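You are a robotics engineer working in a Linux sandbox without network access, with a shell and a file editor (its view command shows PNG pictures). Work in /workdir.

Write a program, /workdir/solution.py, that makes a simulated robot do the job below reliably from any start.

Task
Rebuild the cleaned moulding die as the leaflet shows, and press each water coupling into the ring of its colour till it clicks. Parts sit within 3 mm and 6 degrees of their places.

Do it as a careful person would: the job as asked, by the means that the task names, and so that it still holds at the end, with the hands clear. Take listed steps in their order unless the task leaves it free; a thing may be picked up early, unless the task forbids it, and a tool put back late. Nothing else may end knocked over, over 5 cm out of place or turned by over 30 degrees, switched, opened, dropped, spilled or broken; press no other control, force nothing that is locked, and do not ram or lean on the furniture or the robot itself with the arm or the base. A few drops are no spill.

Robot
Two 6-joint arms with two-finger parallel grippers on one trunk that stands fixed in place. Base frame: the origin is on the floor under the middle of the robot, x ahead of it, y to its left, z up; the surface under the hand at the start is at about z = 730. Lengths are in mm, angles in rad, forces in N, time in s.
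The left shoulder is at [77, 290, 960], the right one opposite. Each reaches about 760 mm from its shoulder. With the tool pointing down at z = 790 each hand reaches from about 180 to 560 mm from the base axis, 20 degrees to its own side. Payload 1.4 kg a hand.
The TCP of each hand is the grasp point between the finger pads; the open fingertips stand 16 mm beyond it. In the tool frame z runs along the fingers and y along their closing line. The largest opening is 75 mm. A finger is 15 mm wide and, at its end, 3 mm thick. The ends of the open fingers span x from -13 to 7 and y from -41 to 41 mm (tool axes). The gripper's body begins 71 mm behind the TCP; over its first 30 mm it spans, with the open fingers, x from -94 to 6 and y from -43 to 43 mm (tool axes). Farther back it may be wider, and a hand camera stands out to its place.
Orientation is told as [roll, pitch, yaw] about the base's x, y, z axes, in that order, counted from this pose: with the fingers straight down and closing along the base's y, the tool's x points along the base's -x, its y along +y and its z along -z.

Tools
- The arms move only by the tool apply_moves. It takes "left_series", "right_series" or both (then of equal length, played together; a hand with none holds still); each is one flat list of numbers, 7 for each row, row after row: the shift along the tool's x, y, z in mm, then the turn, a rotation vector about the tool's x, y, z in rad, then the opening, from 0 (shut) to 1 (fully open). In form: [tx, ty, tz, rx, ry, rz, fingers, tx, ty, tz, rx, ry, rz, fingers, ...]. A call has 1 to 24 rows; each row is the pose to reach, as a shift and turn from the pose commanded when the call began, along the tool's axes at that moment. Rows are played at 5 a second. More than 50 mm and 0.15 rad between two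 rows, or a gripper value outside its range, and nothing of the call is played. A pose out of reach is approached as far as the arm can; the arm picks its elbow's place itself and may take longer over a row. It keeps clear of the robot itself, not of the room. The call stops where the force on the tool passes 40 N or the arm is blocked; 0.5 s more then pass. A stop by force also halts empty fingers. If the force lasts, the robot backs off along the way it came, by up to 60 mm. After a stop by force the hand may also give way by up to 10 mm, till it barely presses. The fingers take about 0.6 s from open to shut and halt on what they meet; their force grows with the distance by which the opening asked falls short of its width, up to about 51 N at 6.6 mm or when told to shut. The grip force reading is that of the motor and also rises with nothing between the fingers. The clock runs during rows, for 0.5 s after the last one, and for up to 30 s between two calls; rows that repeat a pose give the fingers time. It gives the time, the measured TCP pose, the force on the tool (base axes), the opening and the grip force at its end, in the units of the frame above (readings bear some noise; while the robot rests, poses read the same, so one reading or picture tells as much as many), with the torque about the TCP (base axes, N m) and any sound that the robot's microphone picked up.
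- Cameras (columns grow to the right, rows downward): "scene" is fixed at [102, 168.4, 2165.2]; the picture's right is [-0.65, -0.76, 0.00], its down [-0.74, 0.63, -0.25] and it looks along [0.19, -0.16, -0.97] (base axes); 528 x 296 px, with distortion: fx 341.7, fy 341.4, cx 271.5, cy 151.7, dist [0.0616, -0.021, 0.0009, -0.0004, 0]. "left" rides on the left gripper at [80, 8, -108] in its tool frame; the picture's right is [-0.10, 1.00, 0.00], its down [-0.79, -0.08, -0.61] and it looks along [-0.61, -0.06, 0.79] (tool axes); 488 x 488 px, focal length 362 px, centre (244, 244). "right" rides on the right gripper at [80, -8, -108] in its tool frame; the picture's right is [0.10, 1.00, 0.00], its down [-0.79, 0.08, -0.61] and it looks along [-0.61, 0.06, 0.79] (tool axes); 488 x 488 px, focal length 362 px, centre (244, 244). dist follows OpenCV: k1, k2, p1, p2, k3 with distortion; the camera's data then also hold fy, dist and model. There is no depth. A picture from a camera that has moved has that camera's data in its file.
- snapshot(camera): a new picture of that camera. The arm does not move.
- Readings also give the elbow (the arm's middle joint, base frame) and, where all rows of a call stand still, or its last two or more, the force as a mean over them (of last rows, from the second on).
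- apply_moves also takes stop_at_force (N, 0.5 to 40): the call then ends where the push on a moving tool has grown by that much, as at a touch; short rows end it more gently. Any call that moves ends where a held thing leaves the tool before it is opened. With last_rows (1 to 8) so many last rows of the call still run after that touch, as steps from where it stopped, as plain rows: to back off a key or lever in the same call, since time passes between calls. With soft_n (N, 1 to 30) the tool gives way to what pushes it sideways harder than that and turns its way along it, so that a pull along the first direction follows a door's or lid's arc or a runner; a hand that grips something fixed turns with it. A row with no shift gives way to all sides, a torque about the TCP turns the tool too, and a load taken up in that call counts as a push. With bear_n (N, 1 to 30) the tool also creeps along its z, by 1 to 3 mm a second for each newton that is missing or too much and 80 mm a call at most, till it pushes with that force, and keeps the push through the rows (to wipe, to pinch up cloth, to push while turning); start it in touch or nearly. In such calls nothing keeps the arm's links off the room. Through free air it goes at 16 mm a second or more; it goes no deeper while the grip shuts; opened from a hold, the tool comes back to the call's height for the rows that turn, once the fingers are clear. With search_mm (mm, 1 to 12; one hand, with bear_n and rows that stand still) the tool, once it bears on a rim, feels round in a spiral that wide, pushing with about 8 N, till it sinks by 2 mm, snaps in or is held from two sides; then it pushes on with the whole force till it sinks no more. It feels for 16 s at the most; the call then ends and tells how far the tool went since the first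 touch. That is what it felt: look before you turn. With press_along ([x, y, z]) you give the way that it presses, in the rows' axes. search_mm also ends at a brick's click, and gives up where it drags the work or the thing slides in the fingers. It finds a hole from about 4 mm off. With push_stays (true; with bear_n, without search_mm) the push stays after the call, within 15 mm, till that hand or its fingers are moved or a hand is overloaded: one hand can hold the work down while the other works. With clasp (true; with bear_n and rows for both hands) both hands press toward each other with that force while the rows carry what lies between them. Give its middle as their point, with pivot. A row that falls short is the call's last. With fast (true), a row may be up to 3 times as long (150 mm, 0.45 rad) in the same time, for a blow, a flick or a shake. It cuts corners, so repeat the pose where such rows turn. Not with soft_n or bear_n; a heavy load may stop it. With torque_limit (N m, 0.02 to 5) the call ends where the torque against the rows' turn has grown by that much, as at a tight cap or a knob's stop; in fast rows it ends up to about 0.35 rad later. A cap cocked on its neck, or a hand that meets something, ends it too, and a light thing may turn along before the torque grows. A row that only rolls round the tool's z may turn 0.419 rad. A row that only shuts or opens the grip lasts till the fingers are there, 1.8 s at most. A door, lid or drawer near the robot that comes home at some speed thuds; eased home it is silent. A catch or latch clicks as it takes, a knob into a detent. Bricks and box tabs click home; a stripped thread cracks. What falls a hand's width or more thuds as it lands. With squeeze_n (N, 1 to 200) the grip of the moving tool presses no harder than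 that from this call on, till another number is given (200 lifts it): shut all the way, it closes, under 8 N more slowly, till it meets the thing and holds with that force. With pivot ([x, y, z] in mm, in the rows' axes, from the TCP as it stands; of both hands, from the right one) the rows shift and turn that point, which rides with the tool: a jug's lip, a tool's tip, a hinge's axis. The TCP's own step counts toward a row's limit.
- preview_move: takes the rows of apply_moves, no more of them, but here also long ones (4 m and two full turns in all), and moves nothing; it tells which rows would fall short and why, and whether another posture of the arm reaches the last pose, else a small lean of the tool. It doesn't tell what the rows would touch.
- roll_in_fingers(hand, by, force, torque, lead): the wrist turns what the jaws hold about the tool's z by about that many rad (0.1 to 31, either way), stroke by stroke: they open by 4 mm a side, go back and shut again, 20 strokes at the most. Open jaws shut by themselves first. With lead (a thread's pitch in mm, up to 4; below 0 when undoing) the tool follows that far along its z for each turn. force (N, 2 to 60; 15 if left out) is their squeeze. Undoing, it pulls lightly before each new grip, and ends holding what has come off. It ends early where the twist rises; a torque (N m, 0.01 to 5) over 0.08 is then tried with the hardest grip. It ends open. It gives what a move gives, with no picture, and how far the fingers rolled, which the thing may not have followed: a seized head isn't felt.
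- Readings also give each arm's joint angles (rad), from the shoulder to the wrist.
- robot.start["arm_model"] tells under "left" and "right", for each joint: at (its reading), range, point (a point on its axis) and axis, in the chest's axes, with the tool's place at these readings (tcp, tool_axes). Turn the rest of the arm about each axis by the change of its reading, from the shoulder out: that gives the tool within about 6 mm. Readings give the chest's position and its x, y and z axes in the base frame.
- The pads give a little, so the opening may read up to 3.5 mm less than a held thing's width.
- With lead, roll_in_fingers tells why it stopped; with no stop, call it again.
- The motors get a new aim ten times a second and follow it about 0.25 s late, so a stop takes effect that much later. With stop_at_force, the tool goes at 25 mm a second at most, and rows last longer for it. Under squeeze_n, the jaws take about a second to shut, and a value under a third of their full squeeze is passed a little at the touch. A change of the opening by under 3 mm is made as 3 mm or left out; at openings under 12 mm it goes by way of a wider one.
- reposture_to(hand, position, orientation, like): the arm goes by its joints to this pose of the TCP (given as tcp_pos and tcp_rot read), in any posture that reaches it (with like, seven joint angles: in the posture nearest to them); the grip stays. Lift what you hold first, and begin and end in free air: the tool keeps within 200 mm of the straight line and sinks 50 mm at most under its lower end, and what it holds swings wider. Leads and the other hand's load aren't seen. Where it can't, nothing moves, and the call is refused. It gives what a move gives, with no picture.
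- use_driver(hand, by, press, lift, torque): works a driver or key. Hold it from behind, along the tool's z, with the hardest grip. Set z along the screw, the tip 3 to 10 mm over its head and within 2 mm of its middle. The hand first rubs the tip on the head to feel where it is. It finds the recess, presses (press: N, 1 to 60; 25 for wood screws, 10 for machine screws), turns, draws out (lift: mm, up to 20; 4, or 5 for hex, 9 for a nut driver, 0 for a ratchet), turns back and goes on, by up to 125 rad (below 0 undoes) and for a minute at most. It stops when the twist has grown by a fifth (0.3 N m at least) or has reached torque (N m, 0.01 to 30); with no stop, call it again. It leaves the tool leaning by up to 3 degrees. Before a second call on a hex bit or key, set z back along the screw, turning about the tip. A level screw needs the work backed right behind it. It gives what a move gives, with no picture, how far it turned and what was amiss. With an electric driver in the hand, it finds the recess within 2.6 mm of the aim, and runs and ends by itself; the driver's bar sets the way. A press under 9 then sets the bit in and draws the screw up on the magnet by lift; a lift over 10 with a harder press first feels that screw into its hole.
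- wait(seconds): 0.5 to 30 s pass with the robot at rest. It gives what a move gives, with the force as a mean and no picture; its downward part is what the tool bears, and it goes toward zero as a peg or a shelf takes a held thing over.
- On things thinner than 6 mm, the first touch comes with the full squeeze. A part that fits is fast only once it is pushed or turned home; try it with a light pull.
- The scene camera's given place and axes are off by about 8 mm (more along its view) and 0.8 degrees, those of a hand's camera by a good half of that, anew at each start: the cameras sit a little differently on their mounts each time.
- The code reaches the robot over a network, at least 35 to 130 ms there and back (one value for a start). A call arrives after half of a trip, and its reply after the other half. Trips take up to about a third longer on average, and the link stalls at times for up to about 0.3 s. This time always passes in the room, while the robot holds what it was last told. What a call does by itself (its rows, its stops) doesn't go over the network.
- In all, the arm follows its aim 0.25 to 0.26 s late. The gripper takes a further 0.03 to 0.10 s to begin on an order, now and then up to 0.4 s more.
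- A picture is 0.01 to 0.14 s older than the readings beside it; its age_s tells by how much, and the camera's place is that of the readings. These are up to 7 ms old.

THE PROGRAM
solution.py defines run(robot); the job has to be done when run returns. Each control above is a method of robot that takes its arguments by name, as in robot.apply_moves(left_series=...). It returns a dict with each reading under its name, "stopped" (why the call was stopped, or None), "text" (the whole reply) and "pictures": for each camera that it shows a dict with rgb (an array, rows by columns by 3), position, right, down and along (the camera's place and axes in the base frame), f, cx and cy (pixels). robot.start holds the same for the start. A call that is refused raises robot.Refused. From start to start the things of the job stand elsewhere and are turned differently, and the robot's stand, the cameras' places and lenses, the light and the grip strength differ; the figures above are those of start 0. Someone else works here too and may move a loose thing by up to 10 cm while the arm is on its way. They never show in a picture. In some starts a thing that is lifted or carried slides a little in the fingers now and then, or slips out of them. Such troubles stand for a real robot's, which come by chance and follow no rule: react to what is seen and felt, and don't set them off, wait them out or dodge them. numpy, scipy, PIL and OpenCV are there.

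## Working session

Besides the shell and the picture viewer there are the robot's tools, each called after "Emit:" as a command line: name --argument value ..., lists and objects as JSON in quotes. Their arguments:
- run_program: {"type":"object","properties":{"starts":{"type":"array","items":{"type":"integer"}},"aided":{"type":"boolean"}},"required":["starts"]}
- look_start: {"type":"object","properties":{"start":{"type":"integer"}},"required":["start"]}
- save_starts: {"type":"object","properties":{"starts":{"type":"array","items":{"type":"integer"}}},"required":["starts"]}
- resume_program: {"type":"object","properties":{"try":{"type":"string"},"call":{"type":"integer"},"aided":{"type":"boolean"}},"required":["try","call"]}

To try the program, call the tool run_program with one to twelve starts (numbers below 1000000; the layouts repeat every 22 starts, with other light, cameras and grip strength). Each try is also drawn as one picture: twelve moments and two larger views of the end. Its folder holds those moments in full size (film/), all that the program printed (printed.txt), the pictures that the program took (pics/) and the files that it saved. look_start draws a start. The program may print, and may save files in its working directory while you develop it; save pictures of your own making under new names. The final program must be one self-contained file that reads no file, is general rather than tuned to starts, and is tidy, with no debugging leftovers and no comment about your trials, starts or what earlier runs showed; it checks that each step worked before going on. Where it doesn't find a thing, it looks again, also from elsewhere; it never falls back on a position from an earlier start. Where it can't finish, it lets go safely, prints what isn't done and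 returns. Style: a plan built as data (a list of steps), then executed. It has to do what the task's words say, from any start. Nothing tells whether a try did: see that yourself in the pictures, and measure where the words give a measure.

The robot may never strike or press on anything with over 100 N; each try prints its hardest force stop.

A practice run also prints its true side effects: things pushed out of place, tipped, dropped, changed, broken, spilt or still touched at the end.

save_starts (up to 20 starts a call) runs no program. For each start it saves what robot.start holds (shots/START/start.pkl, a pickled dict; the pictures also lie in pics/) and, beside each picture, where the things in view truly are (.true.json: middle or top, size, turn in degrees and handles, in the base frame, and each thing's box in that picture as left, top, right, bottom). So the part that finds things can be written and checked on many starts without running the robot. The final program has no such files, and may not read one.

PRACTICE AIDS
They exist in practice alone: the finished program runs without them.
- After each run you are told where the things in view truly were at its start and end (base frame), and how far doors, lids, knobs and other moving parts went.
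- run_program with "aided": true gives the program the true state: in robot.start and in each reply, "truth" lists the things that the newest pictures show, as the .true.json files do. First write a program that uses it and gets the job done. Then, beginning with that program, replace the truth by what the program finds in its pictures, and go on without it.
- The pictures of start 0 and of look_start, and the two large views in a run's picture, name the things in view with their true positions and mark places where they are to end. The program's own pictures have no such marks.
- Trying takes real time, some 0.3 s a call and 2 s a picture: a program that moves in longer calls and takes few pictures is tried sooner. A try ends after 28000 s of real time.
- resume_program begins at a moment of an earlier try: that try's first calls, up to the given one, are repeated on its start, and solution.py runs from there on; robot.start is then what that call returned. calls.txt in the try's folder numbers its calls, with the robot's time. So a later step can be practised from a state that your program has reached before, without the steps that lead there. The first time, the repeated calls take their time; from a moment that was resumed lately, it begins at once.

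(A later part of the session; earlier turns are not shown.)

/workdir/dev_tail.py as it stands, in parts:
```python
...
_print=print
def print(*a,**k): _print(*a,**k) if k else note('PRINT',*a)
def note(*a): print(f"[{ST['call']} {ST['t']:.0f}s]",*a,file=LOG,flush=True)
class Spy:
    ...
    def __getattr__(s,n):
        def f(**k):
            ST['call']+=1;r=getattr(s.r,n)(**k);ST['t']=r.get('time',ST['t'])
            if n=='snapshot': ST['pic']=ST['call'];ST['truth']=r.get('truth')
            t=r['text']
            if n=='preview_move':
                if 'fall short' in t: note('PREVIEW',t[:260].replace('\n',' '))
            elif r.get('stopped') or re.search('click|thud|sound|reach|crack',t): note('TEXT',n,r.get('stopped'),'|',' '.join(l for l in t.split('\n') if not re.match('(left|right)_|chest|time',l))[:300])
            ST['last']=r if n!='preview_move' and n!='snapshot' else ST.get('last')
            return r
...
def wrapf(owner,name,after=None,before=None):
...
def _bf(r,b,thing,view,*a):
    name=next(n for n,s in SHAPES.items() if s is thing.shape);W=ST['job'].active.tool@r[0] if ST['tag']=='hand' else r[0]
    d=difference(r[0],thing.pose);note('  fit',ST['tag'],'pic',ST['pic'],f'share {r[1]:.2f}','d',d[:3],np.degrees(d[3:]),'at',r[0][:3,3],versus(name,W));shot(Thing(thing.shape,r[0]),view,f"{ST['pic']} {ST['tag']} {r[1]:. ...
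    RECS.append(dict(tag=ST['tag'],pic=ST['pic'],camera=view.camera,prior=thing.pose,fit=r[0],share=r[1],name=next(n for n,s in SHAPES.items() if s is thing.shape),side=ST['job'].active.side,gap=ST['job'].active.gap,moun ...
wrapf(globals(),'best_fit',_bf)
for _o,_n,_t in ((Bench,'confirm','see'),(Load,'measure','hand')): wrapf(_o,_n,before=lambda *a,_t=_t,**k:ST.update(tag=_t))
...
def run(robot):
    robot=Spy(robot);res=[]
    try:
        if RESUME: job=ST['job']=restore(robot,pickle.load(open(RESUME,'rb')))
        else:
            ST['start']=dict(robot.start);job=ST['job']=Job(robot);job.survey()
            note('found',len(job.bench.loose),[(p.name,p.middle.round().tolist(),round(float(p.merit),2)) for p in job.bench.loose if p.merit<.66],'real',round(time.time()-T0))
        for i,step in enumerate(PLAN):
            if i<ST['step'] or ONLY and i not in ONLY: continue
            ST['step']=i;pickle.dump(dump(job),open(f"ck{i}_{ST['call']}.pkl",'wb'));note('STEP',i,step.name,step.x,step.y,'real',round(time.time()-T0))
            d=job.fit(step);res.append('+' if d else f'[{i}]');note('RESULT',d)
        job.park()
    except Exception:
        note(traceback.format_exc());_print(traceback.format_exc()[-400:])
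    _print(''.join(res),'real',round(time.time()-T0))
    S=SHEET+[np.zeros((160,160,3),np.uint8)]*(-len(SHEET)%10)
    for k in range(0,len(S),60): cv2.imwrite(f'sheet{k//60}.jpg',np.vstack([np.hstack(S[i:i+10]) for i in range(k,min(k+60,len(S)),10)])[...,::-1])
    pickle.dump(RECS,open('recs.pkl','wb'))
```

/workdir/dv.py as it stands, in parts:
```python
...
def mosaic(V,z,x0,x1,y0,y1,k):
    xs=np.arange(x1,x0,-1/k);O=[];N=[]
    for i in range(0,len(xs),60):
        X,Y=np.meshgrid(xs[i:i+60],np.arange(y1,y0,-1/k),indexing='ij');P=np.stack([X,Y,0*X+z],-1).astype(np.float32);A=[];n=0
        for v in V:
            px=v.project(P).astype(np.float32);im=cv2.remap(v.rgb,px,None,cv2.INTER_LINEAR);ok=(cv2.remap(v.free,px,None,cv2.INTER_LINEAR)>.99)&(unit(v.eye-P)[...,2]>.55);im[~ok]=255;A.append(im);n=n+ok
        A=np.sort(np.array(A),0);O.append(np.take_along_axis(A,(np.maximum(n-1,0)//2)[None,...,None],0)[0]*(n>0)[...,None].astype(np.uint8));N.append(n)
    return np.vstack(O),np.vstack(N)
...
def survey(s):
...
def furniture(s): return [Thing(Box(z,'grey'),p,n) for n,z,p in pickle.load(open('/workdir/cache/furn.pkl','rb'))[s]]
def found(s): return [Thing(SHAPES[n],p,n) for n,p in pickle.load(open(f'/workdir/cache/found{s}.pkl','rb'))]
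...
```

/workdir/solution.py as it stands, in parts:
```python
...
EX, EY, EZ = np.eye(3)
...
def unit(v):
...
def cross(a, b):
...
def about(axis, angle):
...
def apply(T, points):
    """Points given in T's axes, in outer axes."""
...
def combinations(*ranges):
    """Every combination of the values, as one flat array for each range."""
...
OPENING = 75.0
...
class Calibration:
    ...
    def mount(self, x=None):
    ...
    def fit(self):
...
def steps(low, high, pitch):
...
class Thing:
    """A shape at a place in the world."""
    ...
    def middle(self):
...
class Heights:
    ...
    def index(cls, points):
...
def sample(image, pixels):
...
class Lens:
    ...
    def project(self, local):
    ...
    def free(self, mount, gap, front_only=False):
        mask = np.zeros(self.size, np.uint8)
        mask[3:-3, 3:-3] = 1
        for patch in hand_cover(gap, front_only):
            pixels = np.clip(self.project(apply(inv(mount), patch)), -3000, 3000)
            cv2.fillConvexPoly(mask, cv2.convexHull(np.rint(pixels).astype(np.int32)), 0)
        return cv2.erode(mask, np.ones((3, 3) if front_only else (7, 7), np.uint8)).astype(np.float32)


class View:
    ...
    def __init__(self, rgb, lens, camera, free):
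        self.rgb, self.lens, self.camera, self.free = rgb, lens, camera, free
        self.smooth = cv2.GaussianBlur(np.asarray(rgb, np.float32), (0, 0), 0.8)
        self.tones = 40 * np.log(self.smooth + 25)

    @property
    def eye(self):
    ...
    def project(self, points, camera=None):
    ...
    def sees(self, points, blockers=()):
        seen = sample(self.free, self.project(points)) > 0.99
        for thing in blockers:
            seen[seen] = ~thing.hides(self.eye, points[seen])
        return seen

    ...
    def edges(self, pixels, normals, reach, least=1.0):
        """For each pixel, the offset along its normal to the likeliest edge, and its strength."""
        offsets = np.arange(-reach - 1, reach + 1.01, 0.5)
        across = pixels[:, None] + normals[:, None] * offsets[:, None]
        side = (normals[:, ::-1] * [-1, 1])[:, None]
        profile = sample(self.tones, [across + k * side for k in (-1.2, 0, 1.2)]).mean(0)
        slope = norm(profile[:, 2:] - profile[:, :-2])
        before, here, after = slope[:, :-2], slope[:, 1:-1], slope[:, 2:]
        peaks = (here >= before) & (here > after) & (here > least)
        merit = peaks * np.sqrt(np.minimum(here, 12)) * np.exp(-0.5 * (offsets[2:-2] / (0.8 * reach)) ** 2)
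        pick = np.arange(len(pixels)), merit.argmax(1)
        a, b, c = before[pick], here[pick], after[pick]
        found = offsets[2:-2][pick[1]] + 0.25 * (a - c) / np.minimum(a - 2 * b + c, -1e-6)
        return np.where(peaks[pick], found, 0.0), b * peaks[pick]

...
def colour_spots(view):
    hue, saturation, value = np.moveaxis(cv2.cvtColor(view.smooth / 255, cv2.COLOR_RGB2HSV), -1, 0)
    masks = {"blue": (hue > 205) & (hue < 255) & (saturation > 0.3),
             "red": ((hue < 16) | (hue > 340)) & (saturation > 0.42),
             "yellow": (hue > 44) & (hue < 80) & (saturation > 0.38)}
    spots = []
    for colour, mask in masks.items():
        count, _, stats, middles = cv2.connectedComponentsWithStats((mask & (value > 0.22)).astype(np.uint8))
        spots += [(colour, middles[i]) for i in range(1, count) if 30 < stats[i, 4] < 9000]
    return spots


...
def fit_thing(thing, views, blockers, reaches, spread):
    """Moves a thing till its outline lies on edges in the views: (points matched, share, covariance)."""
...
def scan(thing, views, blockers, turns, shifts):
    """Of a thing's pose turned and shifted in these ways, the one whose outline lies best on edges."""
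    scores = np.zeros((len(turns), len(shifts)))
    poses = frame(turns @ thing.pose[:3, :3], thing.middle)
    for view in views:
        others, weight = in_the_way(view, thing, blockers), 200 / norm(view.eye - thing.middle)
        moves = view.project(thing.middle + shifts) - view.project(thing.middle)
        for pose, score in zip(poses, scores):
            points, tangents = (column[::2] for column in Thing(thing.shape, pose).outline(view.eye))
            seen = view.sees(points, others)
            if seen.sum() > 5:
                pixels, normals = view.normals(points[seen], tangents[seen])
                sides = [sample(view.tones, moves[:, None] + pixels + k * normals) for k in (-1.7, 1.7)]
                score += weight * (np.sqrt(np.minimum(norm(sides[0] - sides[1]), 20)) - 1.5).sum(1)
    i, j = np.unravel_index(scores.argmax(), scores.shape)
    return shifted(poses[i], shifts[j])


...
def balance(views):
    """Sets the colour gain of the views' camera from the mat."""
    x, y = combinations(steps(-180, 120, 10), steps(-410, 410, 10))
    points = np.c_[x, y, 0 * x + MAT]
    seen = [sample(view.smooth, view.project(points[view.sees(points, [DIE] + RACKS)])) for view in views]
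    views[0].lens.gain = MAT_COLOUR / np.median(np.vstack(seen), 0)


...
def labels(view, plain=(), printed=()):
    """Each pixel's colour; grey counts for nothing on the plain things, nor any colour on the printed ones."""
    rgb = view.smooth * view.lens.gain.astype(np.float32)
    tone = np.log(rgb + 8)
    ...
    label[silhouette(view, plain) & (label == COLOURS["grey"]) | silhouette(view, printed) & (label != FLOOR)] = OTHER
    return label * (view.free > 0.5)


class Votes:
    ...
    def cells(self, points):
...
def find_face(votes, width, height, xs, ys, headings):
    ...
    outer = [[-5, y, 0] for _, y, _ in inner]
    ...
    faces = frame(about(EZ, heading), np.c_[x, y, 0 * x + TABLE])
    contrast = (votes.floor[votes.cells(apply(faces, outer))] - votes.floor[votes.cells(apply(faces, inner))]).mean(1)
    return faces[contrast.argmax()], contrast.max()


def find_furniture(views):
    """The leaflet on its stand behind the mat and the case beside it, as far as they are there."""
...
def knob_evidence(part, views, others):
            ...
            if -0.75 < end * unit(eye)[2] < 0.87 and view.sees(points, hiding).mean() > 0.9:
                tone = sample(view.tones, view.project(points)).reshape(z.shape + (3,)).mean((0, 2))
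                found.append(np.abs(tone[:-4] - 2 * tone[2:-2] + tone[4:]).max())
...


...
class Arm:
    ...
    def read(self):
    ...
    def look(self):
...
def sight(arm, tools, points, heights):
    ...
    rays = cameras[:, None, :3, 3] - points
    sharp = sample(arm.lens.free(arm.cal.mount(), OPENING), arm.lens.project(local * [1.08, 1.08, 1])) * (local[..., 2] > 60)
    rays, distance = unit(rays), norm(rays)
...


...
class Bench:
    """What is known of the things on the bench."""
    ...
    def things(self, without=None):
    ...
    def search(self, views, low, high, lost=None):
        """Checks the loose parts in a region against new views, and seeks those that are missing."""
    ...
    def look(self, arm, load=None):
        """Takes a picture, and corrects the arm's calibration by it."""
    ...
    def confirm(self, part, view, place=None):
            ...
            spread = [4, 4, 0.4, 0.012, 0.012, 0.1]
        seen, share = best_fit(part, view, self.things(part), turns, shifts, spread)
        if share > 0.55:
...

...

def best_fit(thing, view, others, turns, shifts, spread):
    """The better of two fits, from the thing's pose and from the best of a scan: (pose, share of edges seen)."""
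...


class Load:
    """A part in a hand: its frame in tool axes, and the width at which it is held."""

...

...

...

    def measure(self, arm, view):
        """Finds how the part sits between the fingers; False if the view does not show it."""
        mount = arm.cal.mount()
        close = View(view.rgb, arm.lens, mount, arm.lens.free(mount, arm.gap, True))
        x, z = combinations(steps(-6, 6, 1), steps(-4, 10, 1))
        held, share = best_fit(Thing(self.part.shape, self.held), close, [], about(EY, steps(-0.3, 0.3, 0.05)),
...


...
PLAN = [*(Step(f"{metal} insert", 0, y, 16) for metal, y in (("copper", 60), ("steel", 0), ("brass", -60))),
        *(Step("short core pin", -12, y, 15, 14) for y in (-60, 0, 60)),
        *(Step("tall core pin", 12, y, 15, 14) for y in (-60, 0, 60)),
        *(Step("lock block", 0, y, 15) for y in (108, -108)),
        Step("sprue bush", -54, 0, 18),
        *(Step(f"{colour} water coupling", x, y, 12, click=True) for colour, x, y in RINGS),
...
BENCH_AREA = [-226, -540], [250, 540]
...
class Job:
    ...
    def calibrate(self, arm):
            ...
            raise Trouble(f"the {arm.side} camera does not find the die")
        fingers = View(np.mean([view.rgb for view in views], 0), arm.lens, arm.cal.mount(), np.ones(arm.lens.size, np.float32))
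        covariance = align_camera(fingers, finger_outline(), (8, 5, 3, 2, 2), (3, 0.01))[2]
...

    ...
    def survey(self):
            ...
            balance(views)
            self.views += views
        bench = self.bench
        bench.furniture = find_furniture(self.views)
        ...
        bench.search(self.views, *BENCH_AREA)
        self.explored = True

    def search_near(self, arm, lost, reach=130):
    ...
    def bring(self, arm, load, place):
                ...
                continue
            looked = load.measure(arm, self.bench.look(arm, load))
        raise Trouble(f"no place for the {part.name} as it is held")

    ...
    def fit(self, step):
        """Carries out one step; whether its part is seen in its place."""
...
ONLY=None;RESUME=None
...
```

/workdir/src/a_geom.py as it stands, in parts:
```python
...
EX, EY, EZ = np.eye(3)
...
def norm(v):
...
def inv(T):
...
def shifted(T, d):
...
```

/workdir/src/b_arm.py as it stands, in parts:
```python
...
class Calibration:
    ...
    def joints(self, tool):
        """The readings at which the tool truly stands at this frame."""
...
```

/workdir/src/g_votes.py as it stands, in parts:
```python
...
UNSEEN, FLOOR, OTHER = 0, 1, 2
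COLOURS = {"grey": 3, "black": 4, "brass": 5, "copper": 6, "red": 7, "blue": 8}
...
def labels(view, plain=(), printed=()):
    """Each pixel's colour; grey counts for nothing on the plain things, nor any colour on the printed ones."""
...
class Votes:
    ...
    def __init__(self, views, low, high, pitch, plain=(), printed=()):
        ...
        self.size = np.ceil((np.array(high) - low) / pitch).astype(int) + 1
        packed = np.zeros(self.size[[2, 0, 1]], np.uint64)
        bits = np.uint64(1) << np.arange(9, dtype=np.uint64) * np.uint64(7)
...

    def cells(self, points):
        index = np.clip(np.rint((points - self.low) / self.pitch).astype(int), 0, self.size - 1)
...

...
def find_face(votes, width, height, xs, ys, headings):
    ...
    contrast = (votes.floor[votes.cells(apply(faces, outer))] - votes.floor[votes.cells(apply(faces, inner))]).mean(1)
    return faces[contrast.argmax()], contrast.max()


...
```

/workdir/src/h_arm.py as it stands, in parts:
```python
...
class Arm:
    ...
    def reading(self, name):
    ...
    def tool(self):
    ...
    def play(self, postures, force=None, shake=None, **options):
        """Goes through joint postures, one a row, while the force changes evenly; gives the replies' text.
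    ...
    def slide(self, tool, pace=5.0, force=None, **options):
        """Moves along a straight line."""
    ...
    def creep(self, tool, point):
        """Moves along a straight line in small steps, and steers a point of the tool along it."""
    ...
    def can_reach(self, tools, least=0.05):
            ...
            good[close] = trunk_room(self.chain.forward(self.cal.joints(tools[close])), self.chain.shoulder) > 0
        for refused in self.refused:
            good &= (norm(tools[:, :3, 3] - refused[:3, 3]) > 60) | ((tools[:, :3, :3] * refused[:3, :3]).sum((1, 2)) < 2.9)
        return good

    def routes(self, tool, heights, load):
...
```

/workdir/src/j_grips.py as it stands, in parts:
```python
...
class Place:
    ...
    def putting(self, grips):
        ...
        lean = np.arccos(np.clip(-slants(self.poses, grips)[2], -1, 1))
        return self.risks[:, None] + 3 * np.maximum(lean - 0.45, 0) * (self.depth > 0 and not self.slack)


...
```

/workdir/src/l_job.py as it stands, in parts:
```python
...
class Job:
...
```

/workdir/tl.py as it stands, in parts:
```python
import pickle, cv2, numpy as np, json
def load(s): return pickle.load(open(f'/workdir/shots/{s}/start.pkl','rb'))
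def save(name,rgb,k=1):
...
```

View /workdir/v/a.png

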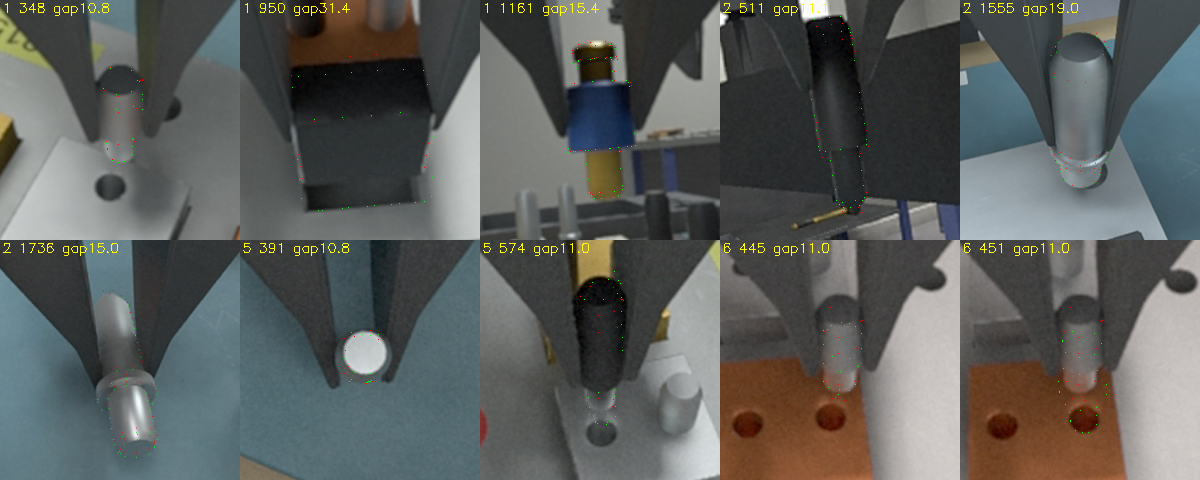

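```bash
cd /workdir && cat > ed.py <<'E'
def sub(f,a,b,n=1):
    f=f if '.' in f else __import__('glob').glob(f'/workdir/src/{f}*.py')[0]
    s=open(f).read();assert s.count(a)>=1,(f,a);open(f,'w').write(s.replace(a,b) if n==0 else s.replace(a,b,n))
def cut(f,a,b,new):
    "replace from the start of a up to (not including) b"
    f=f if '.' in f else __import__('glob').glob(f'/workdir/src/{f}*.py')[0]
    s=open(f).read();i=s.index(a);j=s.index(b,i+1) if b else len(s);open(f,'w').write(s[:i]+new+s[j:])
E
python3 - <<'E'
from ed import *
# memory
sub('f_','''        self.smooth = cv2.GaussianBlur(np.asarray(rgb, np.float32), (0, 0), 0.8)
        self.tones = 40 * np.log(self.smooth + 25)

''','''        self.logarithm = (4000 * np.log(self.smooth() + 25)).astype(np.uint16)

    def smooth(self):
        return cv2.GaussianBlur(np.asarray(self.rgb, np.float32), (0, 0), 0.8)

    def tones(self, pixels):
        return sample(self.logarithm, pixels) * np.float32(0.01)

''')
sub('f_','sample(self.tones, [across','self.tones([across')
sub('f_','view.smooth / 255','view.smooth() / 255')
sub('f_',"return cv2.erode(mask, np.ones((3, 3) if front_only else (7, 7), np.uint8)).astype(np.float32)","return 255 * cv2.erode(mask, np.ones((3, 3) if front_only else (7, 7), np.uint8))")
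sub('f_',"sample(self.free, self.project(points)) > 0.99","sample(self.free, self.project(points)) == 255")
sub('g_fit','sample(view.tones, moves','view.tones(moves')
sub('g_ws','sample(view.tones, view.project(points))','view.tones(view.project(points))')
sub('g_votes','sample(view.smooth, ','sample(view.smooth(), ')
sub('g_votes','view.smooth * ','view.smooth() * ')
sub('g_votes','(view.free > 0.5)','(view.free > 0)')
sub('i_',"sharp = sample(arm.lens.free(arm.cal.mount(), OPENING), arm.lens.project(local * [1.08, 1.08, 1])) * (local[..., 2] > 60)","sharp = (sample(arm.lens.free(arm.cal.mount(), OPENING), arm.lens.project(local * [1.08, 1.08, 1])) > 0) * (local[..., 2] > 60)")
sub('l_',"np.ones(arm.lens.size, np.float32))","np.full(arm.lens.size, 255, np.uint8))")
sub('g_votes','''    contrast = (votes.floor[votes.cells(apply(faces, outer))] - votes.floor[votes.cells(apply(faces, inner))]).mean(1)
''','''    contrast = np.concatenate([(votes.floor[votes.cells(apply(some, outer))] - votes.floor[votes.cells(apply(some, inner))]).mean(1)
                               for some in np.array_split(faces, len(faces) // 2000 + 1)])
''')
cut('k_','''        x, z = combinations(steps(-6, 6, 1), steps(-4, 10, 1))''',None,'''        across = unit(cross(EY, self.held[:3, 3] - close.eye))
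        near, far = two_fits(Thing(self.part.shape, self.held), close, [], about(EY, steps(-0.3, 0.3, 0.05)),
                             steps(-7, 7, 0.7)[:, None] * across, [0.6, 0.4, 0.6, 0.005, 0.012, 0.005])
        held, share = far if far[1] > max(near[1] + 0.15, 0.62) else near
        if share > 0.58:
            self.held = held
''')
cut('k_','def best_fit','class Load','''def two_fits(thing, view, others, turns, shifts, spread):
    """A fit from the thing's pose, and one from the best of a scan: each (pose, share of edges seen)."""
    fits = []
    for pose in (thing.pose, scan(thing, [view], others, turns, shifts)):
        trial = Thing(thing.shape, pose)
        count, share, _ = fit_thing(trial, [view], others, (5, 4, 3, 2, 2), spread)
        fits.append((trial.pose, share * min(1, count / 30)))
    return fits


''')
sub('k_',"seen, share = best_fit(part, view, self.things(part), turns, shifts, spread)","seen, share = max(two_fits(part, view, self.things(part), turns, shifts, spread), key=lambda fit: fit[1])")
sub('k_','''"""Finds how the part sits between the fingers; False if the view does not show it."""''','''"""Corrects how the part sits between the fingers, as far as a view shows it clearly."""''')
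sub('l_',"            looked = load.measure(arm, self.bench.look(arm, load))","            load.measure(arm, self.bench.look(arm, load))\n            looked = True")
sub('l_',"            self.views += views\n","            self.views += views\n")
sub('l_',"        self.explored = True\n","        self.explored, self.views = True, []\n")
sub('dev_tail.py',"wrapf(globals(),'best_fit',_bf)","wrapf(globals(),'two_fits',lambda r,*a:_bf((r[1] if r[1][1]>max(r[0][1]+.15,.62) else r[0]) if ST['tag']=='hand' else max(r,key=lambda f:f[1]),*a))")
sub('dev_tail.py',",rgb=view.rgb))","))")
sub('dev_tail.py',"            ST['call']+=1;r=","            if time.time()-T0>LIMIT: raise TimeoutError('LIMIT')\n            ST['call']+=1;r=")
sub('dev_tail.py',"            if i<ST['step'] or ONLY and i not in ONLY: continue","            if i<ST['step'] or only and i not in only: continue")
sub('dev_tail.py',"    robot=Spy(robot);res=[]\n","    ST['id']=SIG.get(tuple(np.round(robot.start['right_tcp_pos'],1))) if 'right_tcp_pos' in robot.start else None;only=ONLY.get(ST['id'],ONLY.get('else')) if isinstance(ONLY,dict) else ONLY\n    robot=Spy(robot);res=[]\n")
sub('dev_tail.py',"_print(''.join(res),'real',round(time.time()-T0))","_print(''.join(res),'real',round(time.time()-T0),'cpu',round(time.process_time()),'MB',__import__('resource').getrusage(0).ru_maxrss//1024)")
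import pickle,numpy as np
SIG={tuple(np.round(pickle.load(open(f'shots/{s}/start.pkl','rb'))['right_tcp_pos'],1).tolist()):s for s in range(20)}
print(len(SIG));open('sig.txt','w').write(f'SIG={SIG}\n')
E
cat > mk.sh <<'E'
#!/bin/sh
# [LIMIT=secs] [EXP=file] mk.sh 'ONLY list|{start:list}' 'RESUME path'
cd /workdir; { cat src/[a-w]_*.py; echo; echo "ONLY=${1:-None};RESUME=${2:-None};LIMIT=${LIMIT:-2700}"; cat sig.txt dev_tail.py $EXP; } > solution.py; python3 -m py_compile solution.py && (python3 -m pyflakes solution.py 2>/dev/null | head)
E
sed -i "s/cv2.remap(v.free,px,None,cv2.INTER_LINEAR)>.99/cv2.remap(v.free,px,None,cv2.INTER_LINEAR)>254/" dv.py
cat > t7.py <<'E'
exec(open('dv.py').read())
import resource
m=lambda:resource.getrusage(0).ru_maxrss//1024
S,V=survey(0);print(m());t=time.time();F=find_furniture(V);print(m(),time.time()-t,[f.middle for f in F],[f.middle for f in furniture(0)]);b=Bench([s.name for s in PLAN]);b.furniture=F;b.search(V,*BENCH_AREA);print(m(),len(b.loose),time.time()-t)
for s in range(20): print(s,[(p.name[0],p.middle.round().astype(int).tolist()) for p in found(s) if 'coupling' in p.name and p.pose[2,2]>.9],end='; ')
E
export OMP_NUM_THREADS=1; python3 t7.py
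```

```text
20
193
304 2.9321482181549072 [array([306.518,   0.721,  90.057]), array([ -36.947, -567.095,  -27.759])] [array([306.517,   0.714,  90.057]), array([ -36.981, -567.101,  -27.744])]
487 20 13.820306062698364
0 []; 1 []; 2 []; 3 [('r', [-20, -210, -13])]; 4 [('b', [71, -234, -17])]; 5 []; 6 []; 7 []; 8 []; 9 []; 10 []; 11 []; 12 []; 13 []; 14 []; 15 [('r', [-20, -360, -14])]; 16 []; 17 []; 18 [('r', [69, -236, -16])]; 19 [('b', [-20, -260, -14])]; 
```

```bash
cd /workdir && python3 - <<'E'
from ed import *
cut('g_votes','        packed = np.zeros(self.size','    def cells(','''        self.share = {name: np.zeros(self.size[[2, 0, 1]], np.float16) for name in [*COLOURS, "floor"]}
        bits = np.uint64(1) << np.arange(9, dtype=np.uint64) * np.uint64(7)
        bits[UNSEEN] = 0
        labelled = [labels(view, plain, printed) for view in views]
        x, y = np.ogrid[:self.size[0], :self.size[1]]
        for k in range(self.size[2]):
            packed = np.zeros(self.size[:2], np.uint64)
            for view, label in zip(views, labelled):
                f, (cx, cy) = view.lens.f, view.lens.centre
                P = np.array([[f, 0, cx], [0, f, cy], [0, 0, 1]]) @ inv(view.camera)[:3]
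                H = np.c_[P[:, 1] * pitch, P[:, 0] * pitch, P @ [*self.low[:2], self.low[2] + k * pitch, 1]]
                seen = cv2.warpPerspective(label, H, packed.shape[::-1], flags=cv2.WARP_INVERSE_MAP | cv2.INTER_NEAREST)
                depth = H[2, 0] * y + (H[2, 1] * x + H[2, 2])
                packed += bits[seen * ((depth > 40) & (depth < 520))]
            counts = [(packed >> np.uint64(7 * i)).astype(np.uint8) & 127 for i in range(9)]
            rest = 0.3 * sum(counts) + 1.2 * counts[FLOOR] + 1
            for name, i in COLOURS.items():
                self.share[name][k] = counts[i] / (0.7 * counts[i] + rest)
            self.share["floor"][k] = counts[FLOOR] / (sum(counts) + 0.5)

''')
cut('g_votes','    contrast = np.concatenate([(votes.floor','    return faces[contrast','''
    def floor(points):
        return np.concatenate([votes.share["floor"][votes.cells(apply(some, points))].mean(1)
                               for some in np.array_split(faces, len(faces) // 2000 + 1)])

    contrast = floor(outer) - floor(inner)
''')
# routes: refused frames only bar goals
sub('h_','''        for refused in self.refused:
            good &= (norm(tools[:, :3, 3] - refused[:3, 3]) > 60) | ((tools[:, :3, :3] * refused[:3, :3]).sum((1, 2)) < 2.9)
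        return good
''','''        for refused in self.refused if least > 0 else []:
            good &= (norm(tools[:, :3, 3] - refused[:3, 3]) > 60) | ((tools[:, :3, :3] * refused[:3, :3]).sum((1, 2)) < 2.9)
        return good
''')
# high lean into tight holes is out
sub('j_',"        return self.risks[:, None] + 3 * np.maximum(lean - 0.45, 0) * (self.depth > 0 and not self.slack)","        tight = self.depth > 0 and not self.slack\n        return self.risks[:, None] + tight * np.where(lean < 0.7, 2.5 * np.maximum(lean - 0.3, 0), np.inf if tight else 0)")
E
sed -i 's/return self.risks\[:, None\] + tight \* np.where(lean < 0.7, 2.5 \* np.maximum(lean - 0.3, 0), np.inf if tight else 0)/return self.risks[:, None] + (np.where(lean < 0.7, 2.5 * np.maximum(lean - 0.3, 0), np.inf) if tight else 0 * lean)/' src/j_grips.py
export OMP_NUM_THREADS=1; python3 t7.py | head -3
cat > exp4.py <<'E'

def _depth(arm,load,place): return place.mouth-apply(arm.tool,load.tip)[2]
def stir(arm,radius,n=16):
    k=np.arange(1,n+1);r=radius*np.minimum(1,np.minimum(k,n-k)/3);a=k*np.pi/3
    arm.play(list(arm.cal.joints(shifted(arm.aim,np.c_[r*np.cos(a),r*np.sin(a),0*a])))+[arm.posture])
_enter=Job.enter
def enter(self,arm,load,tool,place):
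    bottom=apply(tool,load.tip)[2];hole=apply(tool,load.tip)[:2]
    def st(): return f"{(apply(arm.tool,load.tip)[:2]-hole).round(1)}d{_depth(arm,load,place):.1f}"
    if place.pose[2,3]>-5:
      for off in [(1.5,0),(0,1.5),(-1.5,0),(0,-1.5),(2.5,0),(0,2.5),(-2.5,0),(0,-2.5),(2.8,2.8),(-2.8,-2.8)]:
        o=np.r_[off,0];top=shifted(tool,o+(place.mouth+2-bottom)*EZ)
        arm.creep(top,load.tip);arm.creep(top,load.tip);L=[st()]
        arm.slide(shifted(tool,o+(place.mouth-7-bottom)*EZ),2);L.append(st())
        for r in (1.5,4,8):
            if _depth(arm,load,place)>4: break
            stir(arm,r);L.append(st())
        note('TAP',off,*L,'F',arm.reading('wrist_force'))
        arm.slide(shifted(top,2*EZ),3)
    return _enter(self,arm,load,tool,place)
Job.enter=enter
def press(self,arm):
    z0=arm.tool[2,3];L=[]
    for f in (1,3,5,7,9,12,15,18,21,24,27,30,33):
        t=arm.play([arm.posture]*3,-f);L.append(f"{arm.reading('wrist_force')[2]:.0f}:{z0-arm.tool[2,3]:.1f}"+('*'+t.split('heard')[1][:20] if 'heard' in t else ''))
    arm.play([arm.posture]*10,0.);note('PRESS',*L);L=[]
    for f in (0,2,4,6,8,0):
        t=arm.play([arm.posture]*3,f);L.append(f"{arm.reading('wrist_force')[2]:.0f}:{z0-arm.tool[2,3]:.1f}"+('*'+t.split('heard')[1][:20] if 'heard' in t else ''))
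    note('PULL',*L);note('KEYS',list(arm.reply))
Job.press=press
E
LIMIT=900 EXP=exp4.py ./mk.sh '{3:[13,0],4:[12,9],15:[13,11],18:[13,16],19:[12,18],2:[0,5],0:[1,4],1:[10,17]}'
```

```text
193
286 2.4561166763305664 [array([306.518,   0.721,  90.057]), array([ -36.947, -567.095,  -27.759])] [array([306.517,   0.714,  90.057]), array([ -36.981, -567.101,  -27.744])]
327 20 12.152384281158447
```

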